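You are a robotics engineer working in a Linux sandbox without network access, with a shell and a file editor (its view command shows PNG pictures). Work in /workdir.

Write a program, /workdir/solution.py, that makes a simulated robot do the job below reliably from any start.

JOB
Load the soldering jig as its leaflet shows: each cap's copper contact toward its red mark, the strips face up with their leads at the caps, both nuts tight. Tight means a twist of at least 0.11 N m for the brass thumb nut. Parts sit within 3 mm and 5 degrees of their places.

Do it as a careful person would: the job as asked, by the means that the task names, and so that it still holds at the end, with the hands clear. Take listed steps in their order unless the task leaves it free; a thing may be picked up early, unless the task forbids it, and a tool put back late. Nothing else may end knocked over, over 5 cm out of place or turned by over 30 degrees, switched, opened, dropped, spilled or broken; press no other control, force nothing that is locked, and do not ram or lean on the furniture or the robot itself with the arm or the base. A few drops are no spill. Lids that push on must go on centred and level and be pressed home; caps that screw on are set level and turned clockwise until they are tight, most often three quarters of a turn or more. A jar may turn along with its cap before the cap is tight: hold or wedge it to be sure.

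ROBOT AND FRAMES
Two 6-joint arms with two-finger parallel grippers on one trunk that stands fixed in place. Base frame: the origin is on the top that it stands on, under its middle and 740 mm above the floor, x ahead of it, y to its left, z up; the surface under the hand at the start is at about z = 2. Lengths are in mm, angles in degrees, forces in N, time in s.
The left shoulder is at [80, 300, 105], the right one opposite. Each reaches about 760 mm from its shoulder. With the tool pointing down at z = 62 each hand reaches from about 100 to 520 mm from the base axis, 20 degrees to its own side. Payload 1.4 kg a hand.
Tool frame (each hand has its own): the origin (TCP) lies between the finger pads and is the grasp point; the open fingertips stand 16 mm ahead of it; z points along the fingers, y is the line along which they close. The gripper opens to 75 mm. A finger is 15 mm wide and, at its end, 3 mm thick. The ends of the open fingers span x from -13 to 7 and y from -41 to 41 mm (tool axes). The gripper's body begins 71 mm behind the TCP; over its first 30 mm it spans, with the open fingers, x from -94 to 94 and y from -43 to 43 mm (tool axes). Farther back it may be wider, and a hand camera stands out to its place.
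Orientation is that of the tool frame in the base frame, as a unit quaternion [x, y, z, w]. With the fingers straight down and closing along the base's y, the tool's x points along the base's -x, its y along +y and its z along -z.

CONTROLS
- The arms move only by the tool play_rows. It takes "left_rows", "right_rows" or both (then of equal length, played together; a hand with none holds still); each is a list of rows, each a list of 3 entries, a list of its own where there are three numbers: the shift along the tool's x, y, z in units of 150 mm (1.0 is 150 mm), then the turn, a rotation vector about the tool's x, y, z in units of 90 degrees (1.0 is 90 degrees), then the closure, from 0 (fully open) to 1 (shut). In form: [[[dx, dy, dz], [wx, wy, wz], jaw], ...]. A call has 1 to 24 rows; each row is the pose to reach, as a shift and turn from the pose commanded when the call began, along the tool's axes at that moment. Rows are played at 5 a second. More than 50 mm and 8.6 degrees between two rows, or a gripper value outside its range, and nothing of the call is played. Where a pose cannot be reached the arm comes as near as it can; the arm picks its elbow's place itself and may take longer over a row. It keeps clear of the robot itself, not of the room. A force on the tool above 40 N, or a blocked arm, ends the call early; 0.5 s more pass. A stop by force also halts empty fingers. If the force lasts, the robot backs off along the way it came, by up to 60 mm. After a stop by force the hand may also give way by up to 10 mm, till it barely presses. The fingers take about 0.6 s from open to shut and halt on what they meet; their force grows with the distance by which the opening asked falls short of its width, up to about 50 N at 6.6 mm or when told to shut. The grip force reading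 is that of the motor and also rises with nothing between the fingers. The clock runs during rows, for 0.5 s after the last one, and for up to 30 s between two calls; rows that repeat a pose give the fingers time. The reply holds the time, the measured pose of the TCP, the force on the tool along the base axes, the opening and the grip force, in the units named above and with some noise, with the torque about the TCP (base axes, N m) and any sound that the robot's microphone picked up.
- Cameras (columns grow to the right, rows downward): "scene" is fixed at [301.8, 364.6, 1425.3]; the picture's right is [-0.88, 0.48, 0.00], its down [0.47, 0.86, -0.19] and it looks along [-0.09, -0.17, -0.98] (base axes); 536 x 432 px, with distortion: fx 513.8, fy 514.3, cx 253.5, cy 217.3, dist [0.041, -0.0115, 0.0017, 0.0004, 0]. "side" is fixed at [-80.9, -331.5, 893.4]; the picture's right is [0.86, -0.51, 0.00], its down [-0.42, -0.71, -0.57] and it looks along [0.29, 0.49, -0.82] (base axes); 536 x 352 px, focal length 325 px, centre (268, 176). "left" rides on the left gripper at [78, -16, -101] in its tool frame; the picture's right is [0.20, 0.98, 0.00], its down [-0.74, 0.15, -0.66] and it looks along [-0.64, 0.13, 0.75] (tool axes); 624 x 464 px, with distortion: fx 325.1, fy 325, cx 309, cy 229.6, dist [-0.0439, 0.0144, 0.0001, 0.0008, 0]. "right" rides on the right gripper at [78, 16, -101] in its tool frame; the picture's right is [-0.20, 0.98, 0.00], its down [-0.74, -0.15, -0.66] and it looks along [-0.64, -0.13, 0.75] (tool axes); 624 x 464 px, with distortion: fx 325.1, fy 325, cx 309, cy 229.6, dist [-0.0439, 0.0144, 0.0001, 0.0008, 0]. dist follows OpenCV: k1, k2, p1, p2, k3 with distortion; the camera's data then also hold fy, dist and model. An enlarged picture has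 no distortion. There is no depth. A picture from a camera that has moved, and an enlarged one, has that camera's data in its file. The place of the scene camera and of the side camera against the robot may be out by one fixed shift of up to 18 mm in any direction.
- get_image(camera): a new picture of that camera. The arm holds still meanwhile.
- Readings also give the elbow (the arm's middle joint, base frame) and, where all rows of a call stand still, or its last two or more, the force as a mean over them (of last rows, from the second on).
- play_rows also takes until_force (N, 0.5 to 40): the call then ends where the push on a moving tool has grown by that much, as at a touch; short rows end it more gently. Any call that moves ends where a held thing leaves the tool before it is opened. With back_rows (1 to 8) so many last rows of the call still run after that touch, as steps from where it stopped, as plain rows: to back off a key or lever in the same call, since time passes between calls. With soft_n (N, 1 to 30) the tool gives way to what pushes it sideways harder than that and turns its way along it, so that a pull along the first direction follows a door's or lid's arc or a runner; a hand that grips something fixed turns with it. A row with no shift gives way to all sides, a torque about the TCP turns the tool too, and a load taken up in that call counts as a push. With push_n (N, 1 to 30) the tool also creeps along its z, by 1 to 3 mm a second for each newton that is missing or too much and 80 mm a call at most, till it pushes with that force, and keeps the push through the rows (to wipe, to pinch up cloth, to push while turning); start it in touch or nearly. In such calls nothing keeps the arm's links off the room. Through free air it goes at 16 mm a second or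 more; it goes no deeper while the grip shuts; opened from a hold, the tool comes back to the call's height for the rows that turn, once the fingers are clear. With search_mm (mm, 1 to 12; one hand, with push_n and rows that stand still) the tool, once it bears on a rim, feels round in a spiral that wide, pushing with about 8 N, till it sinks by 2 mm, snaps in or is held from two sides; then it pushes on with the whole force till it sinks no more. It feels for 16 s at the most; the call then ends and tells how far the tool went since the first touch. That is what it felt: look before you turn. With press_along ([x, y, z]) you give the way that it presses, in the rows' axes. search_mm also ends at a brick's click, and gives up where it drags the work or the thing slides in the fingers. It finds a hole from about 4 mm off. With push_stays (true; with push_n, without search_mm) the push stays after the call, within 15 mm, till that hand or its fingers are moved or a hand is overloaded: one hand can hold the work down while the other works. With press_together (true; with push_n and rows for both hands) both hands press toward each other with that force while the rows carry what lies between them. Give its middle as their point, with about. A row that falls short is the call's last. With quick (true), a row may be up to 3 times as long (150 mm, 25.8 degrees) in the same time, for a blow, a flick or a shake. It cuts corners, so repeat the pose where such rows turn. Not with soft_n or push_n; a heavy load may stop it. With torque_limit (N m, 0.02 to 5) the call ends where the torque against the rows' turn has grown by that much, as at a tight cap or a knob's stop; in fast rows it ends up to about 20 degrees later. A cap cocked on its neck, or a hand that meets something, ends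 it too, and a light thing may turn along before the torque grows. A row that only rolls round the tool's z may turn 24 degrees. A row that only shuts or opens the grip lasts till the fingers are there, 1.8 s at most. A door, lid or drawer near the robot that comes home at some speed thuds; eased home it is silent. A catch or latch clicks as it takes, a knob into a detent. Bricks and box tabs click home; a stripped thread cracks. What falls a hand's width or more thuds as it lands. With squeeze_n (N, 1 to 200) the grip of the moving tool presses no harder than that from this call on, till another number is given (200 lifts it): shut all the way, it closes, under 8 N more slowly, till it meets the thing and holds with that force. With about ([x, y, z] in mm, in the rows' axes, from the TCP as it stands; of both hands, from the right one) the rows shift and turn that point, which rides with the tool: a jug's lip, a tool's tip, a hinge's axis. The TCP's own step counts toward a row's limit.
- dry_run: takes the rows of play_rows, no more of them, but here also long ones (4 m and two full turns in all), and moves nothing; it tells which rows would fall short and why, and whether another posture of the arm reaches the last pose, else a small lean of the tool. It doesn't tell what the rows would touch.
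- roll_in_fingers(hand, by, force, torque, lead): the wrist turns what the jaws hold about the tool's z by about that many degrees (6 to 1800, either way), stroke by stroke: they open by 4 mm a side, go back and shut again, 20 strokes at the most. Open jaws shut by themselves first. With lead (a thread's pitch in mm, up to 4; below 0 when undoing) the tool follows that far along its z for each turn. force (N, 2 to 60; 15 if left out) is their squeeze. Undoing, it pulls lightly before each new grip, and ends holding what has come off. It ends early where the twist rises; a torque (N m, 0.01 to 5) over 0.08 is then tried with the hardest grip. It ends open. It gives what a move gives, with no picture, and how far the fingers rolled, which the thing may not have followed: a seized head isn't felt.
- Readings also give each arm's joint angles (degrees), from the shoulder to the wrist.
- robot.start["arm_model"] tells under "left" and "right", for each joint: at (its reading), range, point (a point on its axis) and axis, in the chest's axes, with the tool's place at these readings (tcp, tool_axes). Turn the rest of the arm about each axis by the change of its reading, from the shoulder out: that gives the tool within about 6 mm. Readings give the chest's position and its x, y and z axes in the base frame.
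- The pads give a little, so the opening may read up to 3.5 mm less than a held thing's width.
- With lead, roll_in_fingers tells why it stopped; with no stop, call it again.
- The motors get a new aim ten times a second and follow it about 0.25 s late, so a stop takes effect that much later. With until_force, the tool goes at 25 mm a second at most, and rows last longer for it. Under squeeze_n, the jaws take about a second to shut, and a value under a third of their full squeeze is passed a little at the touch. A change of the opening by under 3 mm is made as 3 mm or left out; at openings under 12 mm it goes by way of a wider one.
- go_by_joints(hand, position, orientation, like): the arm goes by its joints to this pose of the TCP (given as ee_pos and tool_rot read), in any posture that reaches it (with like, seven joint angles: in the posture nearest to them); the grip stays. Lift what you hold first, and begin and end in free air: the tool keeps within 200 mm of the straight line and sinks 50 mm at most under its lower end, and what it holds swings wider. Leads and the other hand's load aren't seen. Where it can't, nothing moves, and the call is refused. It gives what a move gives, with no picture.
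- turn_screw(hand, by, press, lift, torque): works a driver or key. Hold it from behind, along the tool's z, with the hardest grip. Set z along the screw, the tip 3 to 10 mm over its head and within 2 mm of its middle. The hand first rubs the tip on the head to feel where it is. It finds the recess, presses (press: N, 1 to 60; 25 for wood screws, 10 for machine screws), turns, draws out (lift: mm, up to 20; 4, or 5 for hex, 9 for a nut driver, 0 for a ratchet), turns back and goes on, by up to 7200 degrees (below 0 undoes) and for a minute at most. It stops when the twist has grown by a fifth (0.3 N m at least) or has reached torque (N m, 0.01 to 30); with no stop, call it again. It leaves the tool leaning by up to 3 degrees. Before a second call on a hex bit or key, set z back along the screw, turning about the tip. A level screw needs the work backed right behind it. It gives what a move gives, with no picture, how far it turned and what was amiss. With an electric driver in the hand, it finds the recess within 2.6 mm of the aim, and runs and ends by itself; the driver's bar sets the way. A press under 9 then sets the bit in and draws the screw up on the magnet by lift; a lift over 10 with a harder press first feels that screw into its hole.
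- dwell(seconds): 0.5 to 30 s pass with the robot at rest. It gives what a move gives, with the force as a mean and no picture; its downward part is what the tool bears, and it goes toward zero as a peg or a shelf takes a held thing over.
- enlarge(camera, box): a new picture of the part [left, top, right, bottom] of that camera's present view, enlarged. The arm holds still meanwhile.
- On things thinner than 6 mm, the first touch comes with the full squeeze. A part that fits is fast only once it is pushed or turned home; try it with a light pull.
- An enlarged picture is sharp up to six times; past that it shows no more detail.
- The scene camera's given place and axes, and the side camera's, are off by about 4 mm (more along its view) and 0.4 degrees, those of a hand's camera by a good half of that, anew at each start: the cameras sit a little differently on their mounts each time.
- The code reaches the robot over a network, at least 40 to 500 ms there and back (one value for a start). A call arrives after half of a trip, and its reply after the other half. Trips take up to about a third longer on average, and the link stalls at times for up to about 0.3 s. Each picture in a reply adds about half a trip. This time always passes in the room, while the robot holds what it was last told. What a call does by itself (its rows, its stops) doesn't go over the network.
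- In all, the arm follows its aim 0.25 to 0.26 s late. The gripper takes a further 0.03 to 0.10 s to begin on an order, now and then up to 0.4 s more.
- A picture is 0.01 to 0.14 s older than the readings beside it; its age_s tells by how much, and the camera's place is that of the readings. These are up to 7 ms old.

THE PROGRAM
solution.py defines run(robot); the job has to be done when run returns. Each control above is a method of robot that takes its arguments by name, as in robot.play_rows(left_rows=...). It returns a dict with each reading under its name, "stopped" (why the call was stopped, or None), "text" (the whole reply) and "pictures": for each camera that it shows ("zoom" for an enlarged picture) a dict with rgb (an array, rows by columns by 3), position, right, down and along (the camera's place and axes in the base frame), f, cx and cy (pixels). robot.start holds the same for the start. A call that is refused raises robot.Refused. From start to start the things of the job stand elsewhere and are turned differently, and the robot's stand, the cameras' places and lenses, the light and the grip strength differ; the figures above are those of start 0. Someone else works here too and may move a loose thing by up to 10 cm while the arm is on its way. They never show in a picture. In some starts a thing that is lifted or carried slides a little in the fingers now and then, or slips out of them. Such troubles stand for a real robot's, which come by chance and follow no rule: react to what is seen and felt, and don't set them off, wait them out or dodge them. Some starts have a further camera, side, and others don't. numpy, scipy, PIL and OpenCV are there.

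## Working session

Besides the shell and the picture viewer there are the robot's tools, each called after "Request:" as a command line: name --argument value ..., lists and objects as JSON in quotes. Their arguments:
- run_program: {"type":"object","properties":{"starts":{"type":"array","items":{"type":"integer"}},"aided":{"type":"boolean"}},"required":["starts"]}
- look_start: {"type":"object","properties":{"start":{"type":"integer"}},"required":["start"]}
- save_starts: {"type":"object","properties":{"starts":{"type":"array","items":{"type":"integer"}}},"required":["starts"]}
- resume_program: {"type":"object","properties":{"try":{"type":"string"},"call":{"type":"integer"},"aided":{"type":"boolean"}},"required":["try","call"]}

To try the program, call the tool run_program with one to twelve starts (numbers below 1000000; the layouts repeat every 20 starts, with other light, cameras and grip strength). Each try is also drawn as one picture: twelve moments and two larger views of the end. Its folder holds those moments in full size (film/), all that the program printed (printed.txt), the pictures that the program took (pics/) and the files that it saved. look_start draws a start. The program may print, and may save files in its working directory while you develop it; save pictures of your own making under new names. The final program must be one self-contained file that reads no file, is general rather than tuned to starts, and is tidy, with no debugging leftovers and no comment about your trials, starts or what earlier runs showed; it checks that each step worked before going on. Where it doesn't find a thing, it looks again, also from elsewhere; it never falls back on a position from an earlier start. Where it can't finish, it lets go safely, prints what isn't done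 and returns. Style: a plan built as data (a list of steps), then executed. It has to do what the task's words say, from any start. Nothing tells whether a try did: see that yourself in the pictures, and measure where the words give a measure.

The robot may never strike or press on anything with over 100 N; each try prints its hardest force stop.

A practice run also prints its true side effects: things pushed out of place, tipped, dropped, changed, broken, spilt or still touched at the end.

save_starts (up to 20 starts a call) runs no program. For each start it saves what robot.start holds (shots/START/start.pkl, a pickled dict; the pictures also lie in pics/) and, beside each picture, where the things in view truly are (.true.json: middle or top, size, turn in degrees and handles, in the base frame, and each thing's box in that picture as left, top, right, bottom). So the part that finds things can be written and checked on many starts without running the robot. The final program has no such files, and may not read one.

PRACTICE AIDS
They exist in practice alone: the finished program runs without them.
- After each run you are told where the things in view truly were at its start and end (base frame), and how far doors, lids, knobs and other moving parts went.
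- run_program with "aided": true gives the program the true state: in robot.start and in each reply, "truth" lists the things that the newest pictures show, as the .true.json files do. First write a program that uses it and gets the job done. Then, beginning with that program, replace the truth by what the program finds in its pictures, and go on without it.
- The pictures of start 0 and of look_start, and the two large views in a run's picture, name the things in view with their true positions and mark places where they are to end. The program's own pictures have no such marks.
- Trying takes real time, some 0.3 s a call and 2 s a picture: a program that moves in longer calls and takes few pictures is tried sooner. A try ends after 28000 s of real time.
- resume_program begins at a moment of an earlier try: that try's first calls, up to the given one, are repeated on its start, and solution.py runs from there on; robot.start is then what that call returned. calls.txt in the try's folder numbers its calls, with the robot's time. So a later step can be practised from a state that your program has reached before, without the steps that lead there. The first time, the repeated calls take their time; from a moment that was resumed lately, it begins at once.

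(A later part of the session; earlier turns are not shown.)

```bash
cd /workdir; cat src/1_geom.py src/2_shapes.py
```

```text
"""Load the soldering jig: caps, keeper plate, strips, pressure bar and nuts.

The scene camera gives the layout. Each arm calibrates itself on the jig with its own
camera, and every part is measured again before it is taken, while it is held and after
it is let go. Lengths are in mm, angles in degrees, poses are 4 x 4 matrices.
"""
import contextlib
import functools
import itertools
import math
from dataclasses import dataclass, replace

import cv2
import numpy as np
from numpy.linalg import inv, norm
from scipy.optimize import least_squares
from scipy.spatial.transform import Rotation


class Trouble(Exception):
    """A step did not go as planned."""


class NoWay(Trouble):
    """A move was not begun, since nothing leads there safely."""


class Stopped(Trouble):
    """The robot ended a move early."""


# ---------------------------------------------------------------------------- geometry

UP = np.array([0., 0, 1])


def pose(shift=(0, 0, 0), turn=(0, 0, 0)):
    T = np.eye(4)
    T[:3, :3] = cv2.Rodrigues(np.radians(np.asarray(turn, float)))[0]
    T[:3, 3] = shift
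    return T


def flat(x=0, y=0, z=0, yaw=0):
    return pose((x, y, z), (0, 0, yaw))


def raised(T, height):
    return flat(z=height) @ T


def turn_of(T):
    return np.degrees(Rotation.from_matrix(T[:3, :3]).as_rotvec())


def yaw_of(T):
    return math.degrees(math.atan2(T[1, 0], T[0, 0]))


def tilt_of(T):
    return math.degrees(math.acos(min(1, T[2, 2])))


def levelled(T):
    return flat(*T[:3, 3], yaw_of(T))


def apply(T, points):
    return np.asarray(points, float) @ T[:3, :3].T + T[:3, 3]


def unit(v):
    return v / (norm(v, axis=-1, keepdims=True) + 1e-9)


def hand_pose(tip, yaw=0, pitch=0, lean=0):
    """Fingers down, camera toward -x before the yaw; a positive pitch lowers the camera."""
    return (flat(*tip, yaw) @ pose(turn=(0, -pitch, 0)) @ pose(turn=(lean, 0, 0))
            @ np.diag([-1., 1, -1, 1]))


# ------------------------------------------------------------------------------ shapes

COLOURS = dict(
    mat=(58, 85, 65), table=(135, 120, 115), wood=(144, 102, 61), rail=(80, 45, 34),
    red=(155, 35, 29), black=(39, 35, 34), steel=(160, 135, 132), blue=(36, 68, 135),
    copper=(115, 62, 48), navy=(22, 44, 92), white=(195, 180, 178), led=(190, 170, 80),
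    yellow=(180, 125, 32), brass=(170, 105, 42), knurl=(55, 62, 18), hole=(35, 28, 12),
    paper=(190, 180, 170), dim_brass=(95, 58, 20))
LOG_COLOURS = {name: np.log(np.array(rgb) + 12.) for name, rgb in COLOURS.items()}
# Things lie on the mat or on the table, and brass mirrors either the light or the gripper.
LOOKS = (dict(LOG_COLOURS, ground=LOG_COLOURS["mat"]),
         dict(LOG_COLOURS, ground=LOG_COLOURS["table"], brass=LOG_COLOURS["dim_brass"]))


@dataclass
class Solid:
    """An upright box (half sizes) or cylinder (radius), perhaps with round holes."""
    colour: str
    centre: tuple
    half: tuple
    radius: float
    z: tuple
    holes: tuple = ()
    sharp: bool = True      # whether its outline is good for measuring

    def shifted(self, shift):
        return replace(self, centre=self.centre + shift[:2], z=self.z + shift[2])

    def padded(self, margin):
        return replace(self, radius=self.radius + margin, z=np.add(self.z, span(margin)))


def box(colour, x, y, z, **more):
    return Solid(colour, (sum(x) / 2, sum(y) / 2), (abs(x[1] - x[0]) / 2, abs(y[1] - y[0]) / 2),
                 0, z, **more)


def disc(colour, x, y, radius, z, **more):
    return Solid(colour, (x, y), (0, 0), radius, z, **more)


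def span(half, middle=0):
    return middle - half, middle + half


def footprint(solids):
    """Length and width of a model's main body."""
    return 2 * (np.array(solids[0].half) + solids[0].radius)


# The jig's origin is on the table under its middle pocket; the red marks are toward -x.
LANE_PITCH = 52
LANES = [LANE_PITCH * i for i in (2, 1, 0, -1, -2)]
MAT_TOP, BOARD_TOP, RACK_TOP, RAIL_TOP, PIN_TOP, STUD_TOP = 2, 14, 24, 25, 33, 57.7
BAR_TOP, THREAD_TOP, THREAD_LEAD = 40.6, 46.2, 1.
PIN_Y, STUD_X, STUD_Y = 138, 54, 135
TEETH = np.reshape([124.1, *(y + s * 5.5 for y in LANES for s in (1, -1)), -124.1], (-1, 2))
JIG = [
    box("wood", (-39.8, 201.5), span(159.8), (MAT_TOP, BOARD_TOP)),
    box("rail", (-29.2, 25), span(150), (BOARD_TOP, 16.4), holes=[(0, y, 21.35) for y in LANES]),
    box("rail", (25, 63.8), span(146), (BOARD_TOP, RAIL_TOP)),
    box("rail", (164.2, 185.8), span(132), (BOARD_TOP, RAIL_TOP)),
    box("black", (28.4, 29.6), span(124.1), (RAIL_TOP, 27.7)),
    box("black", (180.4, 183.9), span(124.1), (RAIL_TOP, 27.7)),
    box("paper", (189, 199), span(100), (BOARD_TOP, 14.1), sharp=False),
    *(box("black", x, y, (RAIL_TOP, 27)) for x in ((29.6, 40), (168, 180.4)) for y in TEETH),
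    *(box("red", (-37.1, -31.1), span(5, y), (BOARD_TOP, 14.1)) for y in LANES),
    *(disc("steel", 0, s * PIN_Y, 2.5, (16.4, PIN_TOP), sharp=False) for s in (1, -1)),
    *(disc("steel", STUD_X, s * STUD_Y, 3, (RAIL_TOP, STUD_TOP), sharp=False) for s in (1, -1))]

# Each part has its origin in its underside and, in its seat, the axes of the jig.
CAP = [
    disc("blue", 0, 0, 20.9, (0, 1.7)),
    disc("blue", 0, 0, 19.9, (1.7, 3.5)),
    box("navy", span(6.3), span(13), (1.7, 12.25), sharp=False),
    box("blue", span(6.3), span(13), (12.25, 12.3)),
    disc("navy", 0, 0, 17.8, (3.5, 3.55), sharp=False),
    box("copper", (-14.5, -9.6), span(6.1), (3.9, 4.2)),
    box("steel", (13.8, 14.5), (-8.2, .7), (4, 4.3)),
    *(box("copper", (s * .1, s * 3), (-s * 9.35, -s * 13.3), (12.3, 12.35)) for s in (1, -1))]
PLATE = [
    box("steel", (-36, 22), span(148), (0, 1.5),
        holes=[(0, y, 17.35) for y in LANES] + [(0, s * PIN_Y, 3.55) for s in (1, -1)]),
    box("black", (-34.2, -24.2), span(29.6), (1.5, 21.5))]
STRIP = [
    box("white", span(75), span(5.32), (1.55, 1.6)),
    *(disc("led", x, 0, 1.3, (2.2, 2.3)) for x in (-30, -8, 14, 36, 58)),
    box("red", (-100, -76), (-8, -5), (3, 4), sharp=False),
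    box("black", (-100, -76), (5, 8), (3, 4), sharp=False)]
BAR = [
    box("yellow", span(7), span(147), (0, 14)),
    *(disc("hole", 0, s * STUD_Y, 3.6, (14, 14.05)) for s in (1, -1))]
BAR_HOLES = [replace(BAR[0], sharp=False), *BAR[1:]]
NUT = [
    disc("knurl", 0, 0, 12.7, (0, 12.9), sharp=False),
    disc("brass", 0, 0, 12.6, (12.9, 13)),
    disc("hole", 0, 0, 3.2, (13, 13.05))]
HELD_NUT = [disc("hole", 0, 0, 12.8, (4, 12.6))]      # its top mirrors the gripper
RACK = [
    box("wood", (-64, 57), span(80), (MAT_TOP, 8)),
    *(box("wood", span(4, x), span(76), (8, RACK_TOP)) for x in (-51, 45))]

# A leaflet stands like a tent; its origin is the middle of its front foot.
LEAFLET_WIDTH, LEAFLET_DEPTH, LEAFLET_HEIGHT, LEAFLET_RIDGE = 420, 193, 265, 135
LEAFLET = [box("paper", (LEAFLET_RIDGE * i / 12 - 8, LEAFLET_DEPTH + 8), span(LEAFLET_WIDTH / 2 + 10),
               (0, LEAFLET_HEIGHT * (i + 1) / 12 + 5)) for i in range(12)]
# Keep-out zones: the robot's own post and feet, and all that stands beyond the jig's mat.
ROBOT = [disc("black", 0, 0, 50, (0, 900)), *(disc("black", 60, s * 300, 55, (0, 170)) for s in (1, -1))]
NEIGHBOURS = [
    box("black", (195, 500), (483, 900), (0, 102)),
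    box("black", (-15, 500), (-500, -900), (0, 40)),
    box("black", (10, 500), (-680, -900), (0, 170)),
    box("black", (240, 500), (-490, -900), (0, 275)),
    box("black", (470, 600), span(900), (0, 900))]
```

```bash
cd /workdir; cat src/3_vision.py
```

```text
# ------------------------------------------------------------------------------ vision

NEAR, FAR = (10, 6, 4, 2), (24, 18, 13, 9, 6, 4, 2)     # pixels to look for an edge, round by round


def colour_evidence(log, colour):
    """From 0 where the colour surely is not to 1 where it is; shade counts less than hue."""
    change = log - LOG_COLOURS[colour].astype(np.float32)
    light = change.mean(-1)
    return np.exp(-(((change - light[..., None]) ** 2).sum(-1) / .25 ** 2 + (light / .45) ** 2) / 2)


class Picture:
    """An image with its camera's pose; `hidden` marks the pixels that the gripper covers."""

    def __init__(self, data):
        self.rgb = np.asarray(data["rgb"])
        self.pose = np.eye(4)
        axes = np.column_stack([data["right"], data["down"], data["along"]])
        self.pose[:3, :3] = Rotation.from_matrix(axes).as_matrix()
        self.pose[:3, 3] = data["position"]
        self.focal = np.array([data["f"], data.get("fy", data["f"])])
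        self.middle = np.array([data["cx"], data["cy"]])
        self.dist = data.get("dist", np.zeros(5))
        self.size = np.array(self.rgb.shape[1::-1])
        self.hidden = np.zeros(self.rgb.shape[:2], np.uint8)
        self.log = np.log(cv2.GaussianBlur(self.rgb.astype(np.float32), (0, 0), .6) + 12)
        coarse = self.log[::4, ::4]
        red, green, blue = coarse.transpose(2, 0, 1)
        mat = coarse[(green > red + .12) & (green > blue + .03)]
        self.cast = np.float32(np.median(mat, 0) - LOG_COLOURS["mat"] if len(mat) > 100 else 0)

    @property
    def eye(self):
        return self.pose[:3, 3]

    def depth(self, points):
        return (points - self.eye) @ self.pose[:3, 2]

    def project(self, points):
        d = (points - self.eye) @ self.pose[:3, :3]
        x, y = (d[..., i] / np.maximum(d[..., 2], 1e-3) for i in (0, 1))
        k1, k2, p1, p2, k3 = self.dist
        r = np.minimum(x * x + y * y, 2.5)
        g = 1 + r * (k1 + r * (k2 + r * k3))
        return self.middle + self.focal * np.stack(
            [x * g + 2 * p1 * x * y + p2 * (r + 2 * x * x),
             y * g + p1 * (r + 2 * y * y) + 2 * p2 * x * y], -1)

    def shows(self, points):
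        uv = self.project(points)
        inside = ((uv > 3) & (uv < self.size - 4)).all(-1) & (self.depth(points) > 20)
        u, v = uv[inside].astype(int).T
        inside[inside] = self.hidden[v, u] == 0
        return inside

    def cover(self, cloud):
        """Hide what lies behind these balls (x, y, z, radius)."""
        radii = (cloud[:, 3] + 8) * self.focal[0] / self.depth(cloud[:, :3])
        for (u, v), radius in zip(self.project(cloud[:, :3]), radii):
            cv2.circle(self.hidden, (int(u), int(v)), int(radius), 1, -1)

    def box_around(self, points):
        """A box to enlarge, in the picture's own proportions, that holds these points."""
        uv = self.project(np.asarray(points, float))
        half = self.size / 2 * np.clip((np.ptp(uv, axis=0) / self.size).max(), 1 / 6, 1)
        middle = np.clip((uv.min(0) + uv.max(0)) / 2, half, self.size - half)
        return [int(v) for v in (*(middle - half), *(middle + half))]

    def sample(self, image, uv):
        uv = uv.astype(np.float32)
        return cv2.remap(image, uv[..., 0], uv[..., 1], cv2.INTER_LINEAR,
                         borderMode=cv2.BORDER_REPLICATE)


def ray_hits(solid, eye, rays):
    """How far along each ray the solid is met (infinity for a miss)."""
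    def slab(i, low, high):
        step = np.where(abs(rays[:, i]) < 1e-9, 1e-9, rays[:, i])
        a, b = (low - eye[i]) / step, (high - eye[i]) / step
        return np.minimum(a, b), np.maximum(a, b)

    def tube(x, y, radius):
        e = eye[:2] - (x, y)
        a, b = (rays[:, :2] ** 2).sum(1) + 1e-12, rays[:, :2] @ e
        root = np.sqrt(np.maximum(b * b - a * (e @ e - radius ** 2), 0))
        return (-b - root) / a, (-b + root) / a

    spans = [slab(2, *solid.z)]
    if solid.radius:
        spans.append(tube(*solid.centre, solid.radius))
    else:
        spans += [slab(i, *span(solid.half[i], solid.centre[i])) for i in (0, 1)]
    near, far = np.max([s[0] for s in spans], 0), np.min([s[1] for s in spans], 0)
    for hole in solid.holes:
        a, b = tube(*hole)
        near = np.where((a < near) & (near < b), b, near)
    return np.where((near < far) & (near > 0), near, np.inf)


def first_hits(bodies, eye, rays):
    """Index and distance of the first solid on each ray; the last index is the ground."""
    reach = [ray_hits(solid, apply(inv(T), eye), rays @ T[:3, :3])
             for solids, T in bodies for solid in solids] + [np.full(len(rays), 1e6)]
    return np.argmin(reach, 0), np.min(reach, 0)


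def outline(solid, eye, step):
    """Points on the solid's outline as seen from the eye, with their outward normals."""
    points, normals = [], []
    if not solid.radius:
        for n in np.array([(1, 0), (0, 1), (-1, 0), (0, -1)]):
            along = n[::-1] * solid.half
            t = np.linspace(-1, 1, max(2, int(2 * norm(along) / step)) + 2)[1:-1, None]
            points.append(solid.centre + n * solid.half + t * along)
            normals.append(np.tile(n, (len(t), 1)))
    rims = [(*solid.centre, solid.radius, 1)] if solid.radius else []
    for x, y, radius, sign in rims + [(*hole, -1) for hole in solid.holes]:
        a = np.linspace(0, 2 * np.pi, max(10, int(6.3 * radius / step)), endpoint=False)
        ring = np.column_stack([np.cos(a), np.sin(a)])
        points.append((x, y) + radius * ring)
        normals.append(sign * ring)
    points, normals = np.vstack(points), np.vstack(normals)
    facing = ((eye[:2] - points) * normals).sum(1) > 0
    return np.c_[points, np.where(facing, *solid.z)], np.c_[normals, np.zeros(len(points))]


@dataclass
class Edges:
    """Edge points of a model in one picture and the changes of colour expected across them."""
    points: np.ndarray      # in the model's frame
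    uv: np.ndarray
    normals: np.ndarray     # in the picture, pointing outward
    changes: np.ndarray     # one alternative for each of the looks


def visible_edges(picture, solids, T, others=(), pixels=4):
    eye = apply(inv(T), picture.eye)
    step = pixels * norm(eye) / picture.focal[0]
    parts = [(i, *outline(s, eye, step)) for i, s in enumerate(solids) if s.sharp]
    owner = np.concatenate([np.full(len(p), i) for i, p, _ in parts])
    points, normals = (np.vstack([part[k] for part in parts]) for k in (1, 2))
    shown = picture.shows(apply(T, points))
    owner, points, normals = owner[shown], points[shown], normals[shown]

    world, rays = apply(T, points), apply(T, points) - picture.eye
    tangents = np.cross((0, 0, 1), normals) @ T[:3, :3].T
    outward = unit(np.cross(rays, tangents))
    outward *= np.sign((outward * (normals @ T[:3, :3].T)).sum(1))[:, None]
    uv, depth = picture.project(world), picture.depth(world)
    across = unit(picture.project(world + .1 * tangents) - uv)[:, ::-1] * (1, -1)
    across *= np.sign((across * (picture.project(world + .1 * outward) - uv)).sum(1))[:, None]

    bodies = [(solids, T), *others]
    aside = outward * (1.5 * depth / picture.focal[0])[:, None]
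    index, reach = first_hits(bodies, picture.eye, np.vstack([rays - aside, rays + aside]))
    inner, outer = np.split(index, 2)
    names = [s.colour for body, _ in bodies for s in body]
    tints = np.array([[look[name] for name in names + ["ground"]] for look in LOOKS])
    changes = (tints[:, outer] - tints[:, inner]).transpose(1, 0, 2)
    good = ((inner == owner) & (norm(changes[:, 0], axis=1) > .1)
            & (np.split(reach, 2)[1] > 1 - 4 / depth))
    return Edges(points[good], uv[good], across[good], unit(changes[good]))


def match_edges(picture, edges, reach):
    """Offset in pixels from each edge point to the edge in the image, and whether one is there."""
    steps = np.arange(-reach - 2, reach + 2.1, .5)
    line = edges.uv[:, None] + steps[:, None] * edges.normals[:, None]
    beside = (edges.normals[:, ::-1] * (1, -1))[:, None]
    profile = sum(picture.sample(picture.log, line + k * beside) for k in (-1.5, 0, 1.5)) / 3
    change = profile[:, 6:] - profile[:, :-6]
    strength = np.einsum("nsc,nkc->nsk", change, edges.changes).max(2)
    peak = strength > .55 * (norm(change, axis=2) + .03)
    peak[:, [0, -1]] = False
    peak[:, 1:-1] &= (strength[:, 1:-1] >= strength[:, :-2]) & (strength[:, 1:-1] > strength[:, 2:])
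    score = peak * np.minimum(strength, .35 + .3 * strength) * np.exp(-.6 * (steps[3:-3] / reach) ** 2)
    rows, best = np.arange(len(score)), score.argmax(1).clip(1, score.shape[1] - 2)
    found = (score[rows, best] > 0) & (strength[rows, best] > .12)

    window = np.exp(profile[rows[:, None], best[:, None] + np.arange(-1, 8)])
    rise = window[:, -1] - window[:, 0]
    share = ((window - window[:, :1]) * rise[:, None]).sum((1, 2)) / ((rise ** 2).sum(1) + 1e-6)
    return steps[best + 3] + np.clip(2.25 - share / 2, -1, 1), found


@dataclass
class Fit:
    pose: np.ndarray
    matched: int = 0        # edge points that were found, and those that were not
    missed: int = 1

    @property
    def share(self):
        return self.matched / (self.matched + self.missed)

    def score(self):
        return self.matched - self.missed

    def good(self, share=.5, count=25):
        return self.share >= share and self.matched >= count


def fit_edges(pictures, edges_of, start, guess, pivot, spread, reaches):
    """The pose near `guess` that lays a model's edges on those in the pictures.

    It is tied to `start` by `spread`, the likely shifts and turns in the axes of `pivot`.
    """
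    spread, carried = np.asarray(spread, float), inv(pivot) @ start
    change = inv(pivot) @ guess @ inv(carried)
    x = np.r_[change[:3, 3], turn_of(change)]

    def moved(x):
        return pivot @ pose(x[:3], x[3:]) @ carried

    for reach in reaches:
        pairs, expected = [], 0
        for picture in pictures:
            edges = edges_of(picture, moved(x))
            if len(edges.uv):
                offset, found = match_edges(picture, edges, reach)
                target = edges.uv + offset[:, None] * edges.normals
                pairs.append((picture, edges.points[found], target[found], edges.normals[found]))
                expected += len(found)
        if not pairs:
            return Fit(start)

        def misses(x):
            return np.concatenate([((p.project(apply(moved(x), X)) - target) * n).sum(1)
                                   for p, X, target, n in pairs])

        for i in range(4):
            r = misses(x)
            J = np.column_stack([(misses(x + 1e-3 * e) - r) / 1e-3 for e in np.eye(6)])
            w = 1 / (1 + (r / max(.5, reach / (3 + 1.5 * i))) ** 2) ** 2
            x = x - np.linalg.solve(J.T @ (J * w[:, None]) + np.diag(spread ** -2),
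                                    J.T @ (w * r) + x / spread ** 2)
    scale = np.concatenate([p.focal[0] / p.depth(apply(start, X)) for p, X, _, _ in pairs])
    matched = int((abs(misses(x)) < np.maximum(1.2, .35 * scale)).sum())
    return Fit(moved(x), matched, expected - matched)


def slide_edges(picture, edges_of, poses, reach):
    """The best of the given poses, and the same shifted by up to `reach` px to fit the picture."""
    smooth = cv2.GaussianBlur(picture.log, (0, 0), 1.3)
    stride = 1 if reach < 16 else 2
    slopes = np.dstack([cv2.copyMakeBorder(cv2.Sobel(smooth, -1, *d) / 8, *[reach] * 4, 0)
                        for d in ((1, 0), (0, 1))])
    best, choice = -np.inf, (poses[0], poses[0])
    for T in poses:
        edges = edges_of(picture, T)
        if not len(edges.uv):
            continue
        weights = np.einsum("nd,nkc->ndck", edges.normals, edges.changes).reshape(-1, 6, 2)
        votes = sum(
            (slopes[v:v + 2 * reach + 1:stride, u:u + 2 * reach + 1:stride] @ w).max(2).clip(-.02, .06)
            for (u, v), w in zip(edges.uv.round().astype(int), weights.astype(np.float32)))
        if votes.max() > best:
            shift = np.array(np.unravel_index(votes.argmax(), votes.shape))[::-1] * stride - reach
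            depth = picture.depth(apply(T, edges.points)).mean()
            best, choice = votes.max(), (T, pose(picture.pose[:3, :2] @ (shift * depth / picture.focal)) @ T)
    return choice


def locate(pictures, solids, start, spread, others=(), search=0, turns=(0,), pivot=None,
           reaches=(5, 3, 2)):
    """Fit a model, first looking `search` mm and the given turns around `start`."""
    def edges_of(picture, T, pixels=4):
        return visible_edges(picture, solids, T, others, pixels)

    first_start = start  #DBG
    guess, pivot = start, start if pivot is None else pivot
    if search:
        first = pictures[0]
        reach = int(search * first.focal[0] / norm(first.eye - start[:3, 3])) + 2
        start, guess = slide_edges(first, lambda p, T: edges_of(p, T, 7),
                                   [pivot @ flat(yaw=a) @ inv(pivot) @ start for a in turns], reach)
    fit = fit_edges(pictures, edges_of, start, guess, pivot, spread, reaches)
    dev_fit(pictures, edges_of, fit, solids, dict(start=first_start, spread=spread, others=others, search=search, turns=turns, pivot=pivot, reaches=reaches))  #DBG
    return fit


def best_lane(pictures, solids, fit, spread, others, pivot=None):
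    """A row of holes also fits one hole off, so try the neighbouring places too."""
    fits = [locate(pictures, solids, fit.pose @ flat(y=y), spread, others, pivot=pivot, reaches=NEAR)
            for y in (-LANE_PITCH, 0, LANE_PITCH)]
    return max([fit, *(other for other in fits if other.matched > fit.matched / 2)], key=Fit.score)


class TopView:
    """Pictures laid onto a level plane, with the mat's colour as the reference for the rest."""

    def __init__(self, pictures, frame, corners, height, cell):
        self.frame, self.cell, self.corner = frame, cell, np.array(corners)[:, 0]
        x, y = np.meshgrid(*(np.arange(*ends, cell) for ends in corners))
        points = apply(frame, np.dstack([x, y, np.full(x.shape, height)]))
        self.log = np.zeros((*x.shape, 3), np.float32)
        self.known = np.zeros(x.shape, bool)
        for picture in pictures:
            shown = picture.shows(points) & ~self.known
            self.log[shown] = (picture.sample(picture.log, picture.project(points)) - picture.cast)[shown]
            self.known |= shown

    def evidence(self, colour):
        return colour_evidence(self.log, colour) * self.known

    def find(self, solids, colours, turns, count):
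        """The best (score, pose) where the model's colours show inside and not around it."""
        radius = int((max(norm(np.abs(s.centre) + s.half) + s.radius for s in solids) + 10) / self.cell)
        axis = self.cell * np.arange(-radius, radius + 1)
        grid = np.dstack([*np.meshgrid(axis, axis), np.full((len(axis),) * 2, -1e5)])
        index, _ = first_hits([(solids, np.eye(4))], np.array([0, 0, 1e5]), grid.reshape(-1, 3))
        names = np.array([s.colour for s in solids] + [""])[index].reshape(grid.shape[:2])
        ring = cv2.getStructuringElement(cv2.MORPH_ELLIPSE, (2 * round(7 / self.cell) + 1,) * 2)
        layers = []
        for colour in colours:
            inside = (names == colour).astype(np.float32)
            around = cv2.dilate(inside, ring) - inside
            layers.append((self.evidence(colour), inside / inside.sum() - around / around.sum()))
        best, yaws = np.full(self.known.shape, -1.), np.zeros(self.known.shape)
        for yaw in turns:
            turn = cv2.getRotationMatrix2D((radius, radius), -float(yaw), 1)
            score = np.mean([cv2.filter2D(image, -1, cv2.warpAffine(mask, turn, mask.shape), borderType=0)
                             for image, mask in layers], 0)
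            yaws[score > best] = yaw
            best = np.maximum(best, score)
        found = []
        for _ in range(count):
            row, col = np.unravel_index(best.argmax(), best.shape)
            place = flat(*self.corner + self.cell * np.array([col, row]), 0, yaws[row, col])
            found.append((best[row, col], self.frame @ place))
            body = cv2.boxPoints(((float(col), float(row)), footprint(solids) / self.cell + 4, yaws[row, col]))
            cv2.fillConvexPoly(best, body.round().astype(np.int32), -1)
        return found
```

```bash
cd /workdir; cat src/4_arm.py src/5_parts.py
```

```text
# -------------------------------------------------------------------------------- arms
# A hand's frame is the tool frame moved to the fingertips. Joints are counted as azimuth,
# shoulder, elbow, wrist pitch, wrist yaw and roll.

SIDES = dict(left=1, right=-1)
JOINT_LOW = np.array([-148, -88, 25, -88, -88, -118])
JOINT_HIGH = np.array([148, 118, 175, 88, 88, 118])
JOINT_FRICTION = np.array([.07, .22, .12, .45, .45, .45])    # how far a joint trails its aim
JOINT_STIFFNESS = np.array([250, 400, 350, 15, 15, 10])       # N m a radian
SHAKE = np.outer((3, -3, 2.4, -2.4, 1.8, -1.8, 1.2, -1.2, .6, 0), JOINT_FRICTION * (1, 1, -1, -1, 1, 1))
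FLEX = .08      # mm a newton that the fingertips give upward without the readings showing it
TIP_AHEAD, FULL_OPENING = 16, 75
LINKS = (((0, 1, 0), (20, 0, 0)), ((0, 1, 0), (0, 0, 264)), ((0, 1, 0), (245, 0, 60)),
         ((0, 0, 1), (74, 0, 0)), ((1, 0, 0), (0, 0, 0)))
WRIST_TO_HAND = pose((166.3 + TIP_AHEAD, 0, -44), (0, 90, 0))

# Cross-sections (z, x range, y range) of a finger, from its pad, and of the parts behind it.
FINGER = ((.4, (-5.8, 5.6), (0, 2.8)), (-11.5, (-16.5, 5.6), (0, 5)), (-25, (-27, 6), (0, 7.6)),
          (-66, (-45, 10), (0, 23)), (-87, (-45, 12), (0, 26)))
PALM = ((-84, (-96, 12), span(72)), (-125, (-96, 12), span(72)))
WRIST = ((-125, (-96, 12), span(45)), (-190, (-110, 10), span(45)))
FINGER_OUTLINE = np.array([(5.3, 7.2, -24.5), (5.5, 2.6, .3), (4.7, 0, 0), (-5.6, 0, 0), (-16, 0, -11.5)])


def shoulder(side):
    return np.array([60., 300 * SIDES[side], 105])


def link_frames(side, joints):
    frames = [flat(*shoulder(side), joints[0])]
    for (axis, offset), angle in zip(LINKS, joints[1:] - (0, 90, 0, 0, 0)):
        frames.append(frames[-1] @ pose(offset, np.multiply(axis, angle)))
    return frames + [frames[-1] @ WRIST_TO_HAND]


def joints_for(side, hand):
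    """Inverse kinematics; out of reach, the elbow comes out straighter than its limit."""
    wrist = hand @ inv(WRIST_TO_HAND)
    centre, along = wrist[:3, 3] - shoulder(side), wrist[:3, 0]
    azimuth = math.atan2(centre[1], centre[0])
    ahead, aside, up = along @ flat(yaw=math.degrees(azimuth))[:3, :3]
    slope = math.atan2(ahead, up) % (2 * math.pi)
    r, h = norm(centre[:2]) - 20 - 74 * math.sin(slope), centre[2] - 74 * math.cos(slope)
    upper, fore = 264, math.hypot(245, 60)
    bend = math.acos(np.clip((r * r + h * h - upper ** 2 - fore ** 2) / (2 * upper * fore), -1, 1))
    lift = math.atan2(r, h) - math.atan2(fore * math.sin(bend), upper + fore * math.cos(bend))
    elbow = bend + math.atan2(60, 245)
    joints = np.degrees([azimuth, lift, elbow, slope - lift - elbow, math.asin(np.clip(aside, -1, 1)), 0])
    unrolled = link_frames(side, joints)[-1]
    joints[5] = yaw_of(inv(unrolled) @ hand)
    return joints


def spring(side, joints, force):
    """How far the joints must be aimed beyond their place for the fingertips to push so."""
    frames = link_frames(side, joints)
    axes = [(0, 0, 1), *(axis for axis, _ in LINKS)]
    torques = [T[:3, :3] @ axis @ np.cross((frames[-1] - T)[:3, 3], force) for T, axis in zip(frames, axes)]
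    return np.degrees(torques / JOINT_STIFFNESS / 1000)


def joint_margin(joints):
    return min((joints - JOINT_LOW).min(), (JOINT_HIGH - joints).min())


def section_corners(sections):
    return np.array([[(x, y, z) for x, y in itertools.product(xs, ys)] for z, xs, ys in sections], float)


def gripper_corners(opening):
    """For either finger and for the palm, the corners of each cross-section."""
    finger = section_corners(FINGER) + (0, opening / 2, 0)
    return [finger, finger * (1, -1, 1), section_corners(PALM)]


def finger_edges(picture, T):
    """The silhouettes of the fully open fingertips."""
    parts = []
    for sign in (1, -1):
        corners = (FINGER_OUTLINE + (0, FULL_OPENING / 2, 0)) * (1, sign, 1)
        middle = picture.project(apply(T, corners.mean(0)))
        for a, b, count in zip(corners, corners[1:], (14, 3, 8, 8)):
            points = np.linspace(a, b, count + 2)[1:-1]
            uv = picture.project(apply(T, points))
            across = unit(uv[-1] - uv[0])[::-1] * (1, -1)
            parts.append((points, uv, np.tile(across * np.sign(across @ (uv[0] - middle)), (count, 1))))
    points, uv, normals = (np.vstack(column) for column in zip(*parts))
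    changes = unit(np.array([LOG_COLOURS[c] - LOG_COLOURS["black"] for c in ("mat", "table")]))
    return Edges(points, uv, normals, np.tile(changes, (len(uv), 1, 1)))


class Calibration:
    """Where a hand truly is for given joint readings, learnt from its sightings of the jig."""
    # base shift and tilt, joint offsets, joint sag under gravity, hand shift and turn
    SPREAD = np.array([12, 12, 6, .3, .3, *[2] * 6, .5, 1, 3, 3, 4, 4, 4, .4, .4, .4])
    NOISE = np.array([.7, .7, .7, .17, .17, .17])

    def __init__(self, side):
        self.side, self.values, self.sightings = side, np.zeros(len(self.SPREAD)), []
        self.local = np.eye(4)      # what the latest sighting left unexplained

    def terms(self, joints, values):
        upper, fore, hand = np.radians(np.cumsum(joints[1:4]))
        yaw = math.radians(joints[4])
        wrist_load = .22 * math.sin(hand) * math.cos(yaw)
        elbow_load = wrist_load + .55 * math.sin(fore - .2)
        loads = (elbow_load + .8 * math.sin(upper), elbow_load, wrist_load,
                 -.12 * math.cos(hand) * math.sin(yaw))
        base = pose(shoulder(self.side) + values[:3], (*values[3:5], 0)) @ pose(-shoulder(self.side))
        return base, values[5:11] + (0, *values[11:15] * loads, 0), pose(values[15:18], values[18:])

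    def predicted(self, joints, values):
        base, offsets, tool = self.terms(joints, values)
        return base @ link_frames(self.side, joints + offsets)[-1] @ tool

    def hand(self, joints):
        return self.predicted(joints, self.values) @ self.local

    def joints(self, hand):
        base, _, tool = self.terms(np.zeros(6), self.values)
        joints = true = joints_for(self.side, inv(base) @ hand @ inv(tool @ self.local))
        for _ in range(2):
            joints = true - self.terms(joints, self.values)[1]
        return joints

    def misses(self, values):
        changes = [inv(seen) @ self.predicted(joints, values) for joints, seen in self.sightings]
        return np.array([np.r_[T[:3, 3], turn_of(T)] / self.NOISE for T in changes])

    def learn(self, joints, hand):
        """Take in a sighting from a new posture, and drop any that the others contradict."""
        fresh = all(abs(other - joints).max() > 12 for other, _ in self.sightings)
        if fresh:
            self.sightings.append((joints, hand))
        while fresh:
            self.values = least_squares(
                lambda values: np.r_[self.misses(values).ravel(), values / self.SPREAD],
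                self.values, x_scale=self.SPREAD, max_nfev=8, loss="soft_l1", f_scale=2).x
            errors = norm(self.misses(self.values), axis=1)
            note("      learnt", errors, level=2)  #DBG
            fresh = len(errors) > 3 and errors.max() > 9
            if fresh:
                del self.sightings[errors.argmax()]
        self.local = inv(self.predicted(joints, self.values)) @ hand


class Arm:
    """One arm, moved and read in the world frame."""

    def __init__(self, robot, side):
        self.robot, self.side, self.calibration = robot, side, Calibration(side)
        self.jaw, self.idle, self.bias = 0., 0., np.zeros(6)
        self.read(robot.start)
        self.forget_aim()
        self.mount = self.given_mount = inv(self.reading) @ Picture(robot.start["pictures"][side]).pose

    @property
    def hand(self):
        return self.calibration.hand(self.joints)

    @property
    def unloaded_hand(self):
        """Where the fingertips are while they bear on something, the arm's give allowed for."""
        return raised(self.hand, FLEX * max(0, self.force[2] - self.idle))

    def read(self, reply):
        tool = pose(reply[f"{self.side}_ee_pos"])
        tool[:3, :3] = Rotation.from_quat(reply[f"{self.side}_tool_rot"]).as_matrix()
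        self.reading = tool @ flat(z=TIP_AHEAD)
        self.joints = joints_for(self.side, self.reading)
        self.width = reply[f"{self.side}_gripper_width"]
        self.force = np.array(reply.get(f"{self.side}_mean force", reply[f"{self.side}_contact_force"]))
        self.torque = np.array(reply[f"{self.side}_wrist_torque"])
        self.reply = reply

    def forget_aim(self):
        """After a stop of either arm, rows count from about where the hand is."""
        self.aim, self.aim_known = self.reading, False
        self.target, self.trail = self.joints, np.zeros(6)

    def restore_aim(self):
        """In free air: state the aim outright, so that rows count from a known pose."""
        if not self.aim_known:
            joints = np.clip(self.joints, JOINT_LOW + 1, JOINT_HIGH - 1)
            self.aim = link_frames(self.side, joints)[-1]
            tool = self.aim @ flat(z=-TIP_AHEAD)
            self.read(self.robot.go_by_joints(
                hand=self.side, position=tool[:3, 3].tolist(), like=self.reply[f"{self.side}_joint angles"],
                orientation=Rotation.from_matrix(tool[:3, :3]).as_quat().tolist()))
            self.aim_known = True

    def set_out(self):
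        """Before a long move: drop what held only at the last place."""
        self.calibration.local, self.bias = np.eye(4), np.zeros(6)
        self.restore_aim()

    def play(self, aims, **options):
        """Send poses, as the robot reckons them, as rows."""
        back = flat(z=-TIP_AHEAD)
        for first in range(0, len(aims), 24):
            batch = aims[first:first + 24]
            changes = [inv(self.aim @ back) @ T @ back for T in batch]
            rows = [[(T[:3, 3] / 150).tolist(), (turn_of(T) / 90).tolist(), self.jaw] for T in changes]
            self.read(self.robot.play_rows(**{f"{self.side}_rows": rows}, **options))
            self.aim = batch[-1]
            dev_trace(self, options)  #DBG
            if self.reply["stopped"] or any("out of reach" in key for key in self.reply):
                note("   STOPPED", self.side, self.reply["stopped"], [k for k in self.reply if "reach" in k])  #DBG
                self.forget_aim()
                raise Stopped(f"the {self.side} arm stopped: {self.reply['stopped'] or 'out of reach'}")

    def follow(self, route, step=35, rest=2, shake=False, **options):
        """Go through joint readings, leading each joint by its friction.

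        A shake at the end, which dies away, leaves each joint free of its friction.
        """
        if min(map(joint_margin, route)) < -.5:
            raise Trouble(f"a pose is out of the {self.side} arm's reach")
        aims, command = [], joints_for(self.side, self.aim)
        for joints in route:
            self.trail = np.clip(self.trail + 5 * (joints - self.target), -JOINT_FRICTION, JOINT_FRICTION)
            goal = np.clip(joints + self.bias + self.trail, JOINT_LOW + .3, JOINT_HIGH - .3)
            aims += self.rows_between(command, goal, step)
            self.target, command = joints, goal
        if shake:
            self.trail = np.zeros(6)
            aims += [link_frames(self.side, self.target + self.bias + swing)[-1] for swing in SHAKE]
        self.play(aims + aims[-1:] * rest, **options)

    def rows_between(self, start, goal, step):
        for count in itertools.count(1):
            aims = [link_frames(self.side, q)[-1] for q in np.linspace(start, goal, count + 1)]
            if all(norm((inv(A) @ B)[:3, 3]) < step and norm(turn_of(inv(A) @ B)) < 7.5
                   for A, B in zip(aims, aims[1:])):
                return aims[1:]

    def line(self, hand, step=8, **options):
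        """Move the fingertips straight to a pose."""
        start = self.hand
        change = inv(start) @ hand
        count = int(max(norm(change[:3, 3]) / step, norm(turn_of(change)) / 5)) + 1
        poses = [start @ pose(change[:3, 3] * t, turn_of(change) * t) for t in np.linspace(0, 1, count + 1)[1:]]
        self.follow([self.calibration.joints(T) for T in poses], **options)

    def within_reach(self, hand):
        """The pose, drawn toward the shoulder as far as the arm's reach demands."""
        inward = unit((shoulder(self.side) - hand[:3, 3]) * (1, 1, 0))
        poses = (pose(way * inward) @ hand for way in range(0, 120, 3))
        return next((T for T in poses if joint_margin(self.calibration.joints(T)) > 1), hand)

    def lift(self, height, step=6):
        self.line(self.within_reach(raised(self.hand, height)), step)

    def press(self, steps, **options):
        """In touch with something: go through (pose, force) pairs."""
        route = [self.calibration.joints(T) for T, _ in steps]
        self.follow([q + spring(self.side, q, force) for q, (_, force) in zip(route, steps)], **options)

    def settle(self, hand, within=1., reach=0, tries=5):
        """Move to a pose until the fingertips, and points `reach` mm from them, are that near."""
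        for _ in range(tries):
            self.line(hand, rest=1, shake=True)
            self.bias = np.clip(self.bias + .3 * (self.target - self.joints), -.5, .5)
            change = inv(hand) @ self.hand
            note("      settle", self.hand[:3, 3] - hand[:3, 3], turn_of(change), level=2)  #DBG
            if norm(change[:3, 3]) + reach * math.radians(norm(turn_of(change))) < within:
                break

    def touch_down(self, depth, step=1.2):
        """Lower the hand until it bears on something; its pose at first touch, or None."""
        start, self.idle = self.calibration.hand(self.target), np.clip(self.force[2], -1, 2)
        for drop in np.arange(step, depth + step, step):
            self.follow([self.calibration.joints(raised(start, -drop))], rest=3)
            note("      down", drop, self.hand[2, 3] - start[2, 3] + drop, self.force, level=2)  #DBG
            if self.force[2] - self.idle > 5:
                return self.unloaded_hand
        return None

    def set_opening(self, width, squeeze=200):
        self.jaw = float(np.clip(1 - width / FULL_OPENING, 0, 1))
        self.play([self.aim] * (2 if width else 5), squeeze_n=squeeze)

    def adopt(self, data):
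        """A picture from this hand's camera, placed in the world and with the gripper masked."""
        picture = Picture(data)
        self.joints = joints_for(self.side, picture.pose @ inv(self.given_mount))
        picture.pose = self.mount
        for corners in gripper_corners(self.width):
            for near, far in zip(corners, corners[1:]):
                hull = cv2.convexHull(picture.project(np.vstack([near, far])).round().astype(np.int32))
                cv2.fillConvexPoly(picture.hidden, hull, 1)
        picture.hidden = cv2.dilate(picture.hidden, np.ones((7, 7), np.uint8))
        picture.pose = self.hand @ self.mount
        return picture

    def look(self):
        return self.adopt(self.robot.get_image(camera=self.side)["pictures"][self.side])
< truncated lines 298-333 >
...radians((pitch, lean)))) @ (4, .4 * opening)
        awkward = abs(pitch) / 10 + max(pitch - 10, 0) / 8 + abs(lean) / 3
        found.append(Grip(hand_pose(tip + rise * UP, yaw, pitch, lean), width, opening, cost + awkward,
                          not lean and abs(pitch) <= steepest))
    return found


@dataclass(eq=False)
class Kind:
    name: str
    solids: list
    colour: str             # what it mostly shows from above, and how clearly at the least
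    clear: float
    turns: range            # the yaws that differ in outline
    alike: tuple            # the yaws that make no difference at all
    seats: list             # in the jig's frame, in the order of loading
    entry: float            # how far above its seat it begins to engage
    grips: list
    squeeze: float
    spots: list             # where it may be put down for a new grip
    play: tuple             # how far from their places its corners may be seen, along x and y
    tip: float = 0          # how far it is tipped to enter a recess; 0 if it goes onto pins

    @property
    def height(self):
        return max(s.z[1] for s in self.solids if s.sharp)

    @property
    def reach(self):
        return footprint(self.solids).max() / 2

    def corners(self, margin=0):
        x, y = footprint(self.solids) / 2 + margin
        return np.array(list(itertools.product(span(x), span(y), (0, self.height))))

    def overlap(self, A, B):
        """Whether two such parts would lie on one another."""
        width = footprint(self.solids).min()
        end = np.r_[footprint(self.solids) - width, 0] / 2
        a, b = (apply(T, np.linspace(-end, end, 30))[:, :2] for T in (A, B))
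        return norm(a[:, None] - b, axis=2).min() < width + 3


CAP_PLAY = 3.5      # degrees that a cap may seem turned in its pocket
CAP_TURNING_GRIPS = grips((0, 0, 9), (0, 180), 26, 36)
BOARD_SPOTS = [(112, y, BOARD_TOP) for y in (-130, -78, -26, 26, 78, 130)]
MAT_SPOTS = [(x, y, MAT_TOP) for x in (20, 100, 180) for y in (-195, 195)]
ANY_TILT = dict(pitches=(0, -15, 15, -30, 30, 45), leans=(0, -9, 9))

CAPS = Kind(
    "cap", CAP, "blue", clear=.15, turns=range(0, 360, 10), alike=(0,),
    seats=[flat(0, y, BOARD_TOP) for y in LANES[::-1]], entry=2.4, play=(1.6, 1.6), tip=8, squeeze=30,
    grips=(grips((0, 0, 6.2), (90, -90), 12.6, 24, **ANY_TILT)
           + grips((0, 0, 6.2), (0, 180), 26, 37, cost=.5, **ANY_TILT)),
    spots=[flat(*spot, yaw) for spot in BOARD_SPOTS[2:] for yaw in range(0, 360, 45)])
PLATES = Kind(
    "keeper plate", PLATE, "steel", clear=.38, turns=range(0, 360, 4), alike=(0,),
    seats=[flat(z=17.5)], entry=PIN_TOP - 17.5, play=(2.3, 2.3), squeeze=45,
    grips=(grips((-29.2, 0, 6), (0, 180), 59.2, 73, steepest=15)
           + grips((-29.2, 0, 6), (90, -90), 10, 24, cost=2, steepest=-1, **ANY_TILT)),
    spots=[flat(x, 215, MAT_TOP, yaw) for x in (105, 45) for yaw in (90, -90)])
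STRIPS = Kind(
    "strip", STRIP, "white", clear=.55, turns=range(0, 180, 3), alike=(0,),
    seats=[flat(105, y, RAIL_TOP) for y in LANES], entry=2, play=(1.7, 1.3), tip=14, squeeze=22,
    grips=[grip for x, cost in ((-18, 0), (8, 1), (-32, 1))
           for grip in grips((x, 0, -3.5), (0, 180), 10.4, 21, (0, -15, 15, 30), cost=cost)],
    spots=[flat(105, y, 27) for y in (-78, -26)])
BARS = Kind(
    "pressure bar", BAR, "yellow", clear=.15, turns=range(0, 180, 2), alike=(0, 180),
    seats=[flat(STUD_X, 0, 26.6)], entry=STUD_TOP - 26.6, play=(2.5, 2.5), squeeze=45,
    grips=([grip for z, opening, cost in ((4, 24, 0), (6, 19, 1.5), (8, 17.5, 3))
            for grip in grips((0, 0, z), (90,), 14, opening, cost=cost)]
           + [grip for y in (-70, 70, -100, 100)
              for grip in grips((0, y, 3), (90,), 14, 24, leans=(0, -9, 9), cost=abs(y) / 18, steepest=-1)]),
    spots=[flat(105, -195, MAT_TOP, 90), flat(-80, -60, MAT_TOP), flat(112, 0, 27.3)])
NUTS = Kind(
    "nut", NUT, "brass", clear=.4, turns=range(1), alike=tuple(range(0, 360, 20)),
    seats=[flat(STUD_X, y, THREAD_TOP) for y in (STUD_Y, -STUD_Y)], entry=STUD_TOP - THREAD_TOP,
    play=(2, 2), squeeze=25,
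    grips=(grips((0, 0, 3), (0,), 25.4, 38, steepest=0, **ANY_TILT)
           + grips((0, 0, 6), (0,), 25.4, 36, (-15, 30, 45), cost=1.5, steepest=0)),
    spots=[flat(*spot) for spot in BOARD_SPOTS + MAT_SPOTS])
KINDS = (CAPS, PLATES, STRIPS, BARS, NUTS)


@dataclass(eq=False)
class Part:
    kind: Kind
    pose: np.ndarray
    seat: int = None        # which seat it is in, if any


def marked_side(pictures, kind, T):
    """Positive if the copper contact or the leads are on the side that T says, else negative."""
    if kind is CAPS:
        points = np.array([(x, y, 4.25) for x in (-13.5, -10.5) for y in (-4.5, -1.5, 1.5, 4.5)])
    else:
        points = np.array([(x, y, 2) for x in np.arange(-73, -62, .7) for y in np.arange(-3.5, 3.6, .7)])
    vote = 0
    for picture in pictures:
        for sign in (1, -1):
            world = apply(T, points * (sign, sign, 1))
            seen = picture.shows(world)
            if kind is CAPS:
                seen &= first_hits([(CAP[2:3], T)], picture.eye, world - picture.eye)[1] > 1
            if seen.mean() > .45:
                log = picture.sample(picture.log, picture.project(world[seen])[None])[0] - picture.cast
                if kind is CAPS:
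                    vote += sign * (np.mean(log[:, 0] > log[:, 2] - .1) - .4)
                else:
                    vote += sign * (min(np.ptp(np.percentile(log[:, 1], (5, 80))), .4) - .2)
    return vote


def measure(pictures, part, spread, others, search=0, turns=(0,), pivot=None):
    """Fit a part, turning it end for end where its marks say so."""
    kind = part.kind
    solids = HELD_NUT if kind is NUTS and pivot is not None else kind.solids
    fit = locate(pictures, solids, part.pose, spread, others, search, turns, pivot)
    if kind in (CAPS, STRIPS) and pivot is None and marked_side(pictures, kind, fit.pose) < -.1:
        fit = locate(pictures, kind.solids, fit.pose @ flat(yaw=180), spread, others)
    return fit


class Bench:
    """What is known of the work place. The jig, as first seen, fixes the world frame."""
    AREA = ((-130, 480), (-520, 520))       # where parts may lie, in the jig's frame

    def __init__(self, robot):
        self.robot, self.parts = robot, []
        self.jig = self.rack = self.leaflet = self.overview = None
        self.camera_error = np.eye(4)

    def bodies(self, *without):
        rack = [] if self.rack is None else [(RACK, self.rack)]
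        return [(JIG, self.jig), *rack, *((p.kind.solids, p.pose) for p in self.parts if p not in without)]

    def room(self, *without):
        """All that the arms must keep clear of, with a wider berth for parts in their seats."""
        seated = [p for p in self.parts if p.seat is not None and p not in without]
        return Room([*self.bodies(*without, *seated), (LEAFLET, self.leaflet), (NEIGHBOURS, self.jig),
                     (ROBOT, np.eye(4)), *(([s.padded(3) for s in p.kind.solids], p.pose) for p in seated)])

    def landmarks(self):
        """The jig's model with the strips that lie in its slots, and the other bodies."""
        strips = self.seated(STRIPS)
        solids = [s.shifted(STRIPS.seats[p.seat][:3, 3]) for p in strips for s in STRIP]
        return JIG + solids, self.bodies(*strips)[1:]

    def loose(self, kind):
        return [p for p in self.parts if p.kind is kind and p.seat is None]

    def seated(self, kind):
        return [p for p in self.parts if p.kind is kind and p.seat is not None]

    def on_jig(self, kinds):
        """The parts of these kinds that lie above the jig's board, in the order of loading."""
        return [p for kind in kinds for p in self.parts if p.kind is kind and p.pose[2, 3] > BOARD_TOP + 1]

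    def free_seats(self, kind):
        return sorted(set(range(len(kind.seats))) - {p.seat for p in self.seated(kind)})

    def support(self, kind, T, without=None, margin=-2):
        """Height of the highest thing under a part's outline."""
        x, y = footprint(kind.solids) / 2 + margin
        grid = np.array([(a, b, 0) for a in np.linspace(-x, x, int(x / 2) + 2)
                         for b in np.linspace(-y, y, int(y / 2) + 2)])
        if kind.solids[0].radius:
            grid = grid[norm(grid, axis=1) <= x]
        eye = np.array([*T[:2, 3], 1e5])
        reach = first_hits(self.bodies(without), eye, apply(flat(*T[:2, 3], 0, yaw_of(T)), grid) - eye)[1]
        return max(MAT_TOP, (1 - reach.min()) * 1e5)

    def scene(self, points=None):
        """A picture from the scene camera, enlarged around the points if there are any."""
        if points is None:
            picture = self.overview = Picture(self.robot.get_image(camera="scene")["pictures"]["scene"])
        else:
            box = self.overview.box_around(points)
            picture = Picture(self.robot.enlarge(camera="scene", box=box)["pictures"]["zoom"])
        picture.pose = self.camera_error @ picture.pose
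        return picture

    def find_jig(self):
        spread = (20, 20, 20, .4, .4, 4)
        view = TopView([self.scene()], np.eye(4), ((50, 750), (-500, 700)), BOARD_TOP, 4)
        for _, guess in view.find(JIG, ("wood", "rail"), range(-45, 46, 3), 2):
            fit = locate([self.overview], JIG, guess, spread, search=10)
            close = self.scene(apply(fit.pose, [(x, y, 0) for x in (-50, 210) for y in span(170)]))
            fit = locate([close], JIG, fit.pose, spread)
            if fit.good():
                self.jig = flat(*fit.pose[:2, 3], 0, yaw_of(fit.pose))
                self.camera_error = self.jig @ inv(fit.pose)
                self.overview.pose = self.camera_error @ self.overview.pose
                note("jig", fit.pose[:3, 3], turn_of(fit.pose), fit.share)  #DBG
                return
        raise Trouble("the jig was not found")

    def find_leaflet(self):
        """The stand whose white front has the clearest lower and side borders."""
        def face(up, y):
            return up * LEAFLET_RIDGE / LEAFLET_HEIGHT, y, MAT_TOP + up

        half, picture = LEAFLET_WIDTH / 2, self.overview
        borders = [(face(up, s * (half - 5)), face(up, s * (half + 6))) for up in range(20, 220, 14) for s in (1, -1)]
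        borders += [(face(6, y), (-6, y, MAT_TOP)) for y in range(-195, 200, 26)]
        places = np.array(list(itertools.product(range(200, 400, 3), range(-200, 200, 4), [0])))
        paper, best = colour_evidence(picture.log - picture.cast, "paper"), -np.inf
        for yaw in range(-10, 11, 2):
            points = apply(self.jig, places[:, None] + apply(flat(yaw=yaw), np.reshape(borders, (-1, 3))))
            seen = picture.sample(paper, picture.project(points))
            score = (seen[:, ::2] - seen[:, 1::2]).mean(1)
            if score.max() > best:
                best, self.leaflet = score.max(), self.jig @ flat(*places[score.argmax()], yaw)
        note("leaflet", (inv(self.jig) @ self.leaflet)[:2, 3], yaw_of(self.leaflet), float(best))  #DBG

    def survey(self, kinds):
        """Find the loose parts of these kinds afresh with the scene camera."""
        (x0, x1), (y0, y1) = self.AREA
        xs, ys = np.linspace(x0, x1, 3), np.linspace(y0, y1, 5)
        tiles = [self.scene(apply(self.jig, [(x, y, 10) for x in xs[i:i + 2] for y in ys[j:j + 2]]))
                 for i in range(2) for j in range(4)]
        self.parts = [p for p in self.parts if p.seat is not None or p.kind not in kinds]
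        for kind in kinds:
            self.spot(kind, tiles, lambda points: [self.scene(points)])

    def sight_seated(self, part):
        """Measure from above a part that was put into its seat."""
        kind, others, spread = part.kind, self.bodies(part), (3, 3, .3, .3, .3, 4)
        picture = self.scene(apply(part.pose, kind.corners(60)))
        jig = locate([picture], JIG, self.jig, (.5, .5, .01, .01, .01, .1), self.bodies()[1:])
        picture.pose = self.jig @ inv(jig.pose) @ picture.pose
        fit = measure([picture], part, spread, others)
        if not fit.good(.6):
            turns = range(-40, 41, 8) if kind is CAPS else (-4, 0, 4)
            fit = max(fit, measure([picture], part, spread, others, 5, turns), key=Fit.score)
        note("  inspected", kind.name, part.seat, (inv(part.pose) @ fit.pose)[:3, 3], yaw_of(inv(part.pose) @ fit.pose), fit.share)  #DBG
        return fit

    def in_seat(self, part):
        kind, fit = part.kind, self.sight_seated(part)
        off, points = inv(part.pose) @ fit.pose, kind.corners() * (not kind.solids[0].radius)
        return (fit.good(.45) and (abs(apply(off, points) - points)[:, :2] < kind.play).all()
                and (kind is not CAPS or abs(yaw_of(off)) < CAP_PLAY))

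    def inspect(self, kinds):
        """Forget the parts of these kinds that were seated but are not seen in their seats."""
        self.parts = [p for p in self.parts if p.seat is None or p.kind not in kinds or self.in_seat(p)]

    def missing(self, kind):
        return len(kind.seats) - sum(p.kind is kind for p in self.parts)

    def confirmed(self, kind, T, closer):
        """The loose part that a closer look shows near T, as a list of one or none."""
        part = Part(kind, raised(T, RACK_TOP if kind is STRIPS and self.rack is None else self.support(kind, T)))
        search = 25 if kind is BARS else 9
        fit = measure(closer(apply(part.pose, kind.corners(search + 6))), part, (8, 8, 1.5, .3, .3, 10),
                      self.bodies(), search, kind.turns if kind is CAPS else (0,))
        note("  spotted", kind.name, fit.share, (inv(self.jig) @ fit.pose)[:3, 3], yaw_of(fit.pose))  #DBG
        return [Part(kind, levelled(fit.pose))] if fit.good(.55) else []

    def spot(self, kind, pictures, closer):
        """Add the parts of a kind that show in the pictures and are not yet known."""
        level = RACK_TOP if kind is STRIPS else MAT_TOP
        top = next(s.z[1] for s in kind.solids if s.colour == kind.colour)
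        view = TopView(pictures, self.jig, self.AREA, level + top, 3 if kind.reach > 100 else 2)
        turns = (0,) if kind is CAPS else kind.turns
        for score, T in view.find(kind.solids, (kind.colour,), turns, len(kind.seats) + 3):
            known = any(p.kind is kind and norm((p.pose - T)[:2, 3]) < 9 for p in self.parts)
            if known or score < kind.clear or not self.missing(kind):
                continue
            seats = [Part(kind, self.jig @ kind.seats[i], i) for i in self.free_seats(kind)]
            part = next((p for p in seats if norm((p.pose - T)[:2, 3]) < 20 and self.in_seat(p)), None)
            self.parts += [part] if part else self.confirmed(kind, T, closer)
        if self.rack is None and self.loose(STRIPS):
            middle = np.median([p.pose[:2, 3] for p in self.loose(STRIPS)], 0)
            self.rack = flat(*middle, 0, np.median([yaw_of(p.pose) for p in self.loose(STRIPS)]))
```

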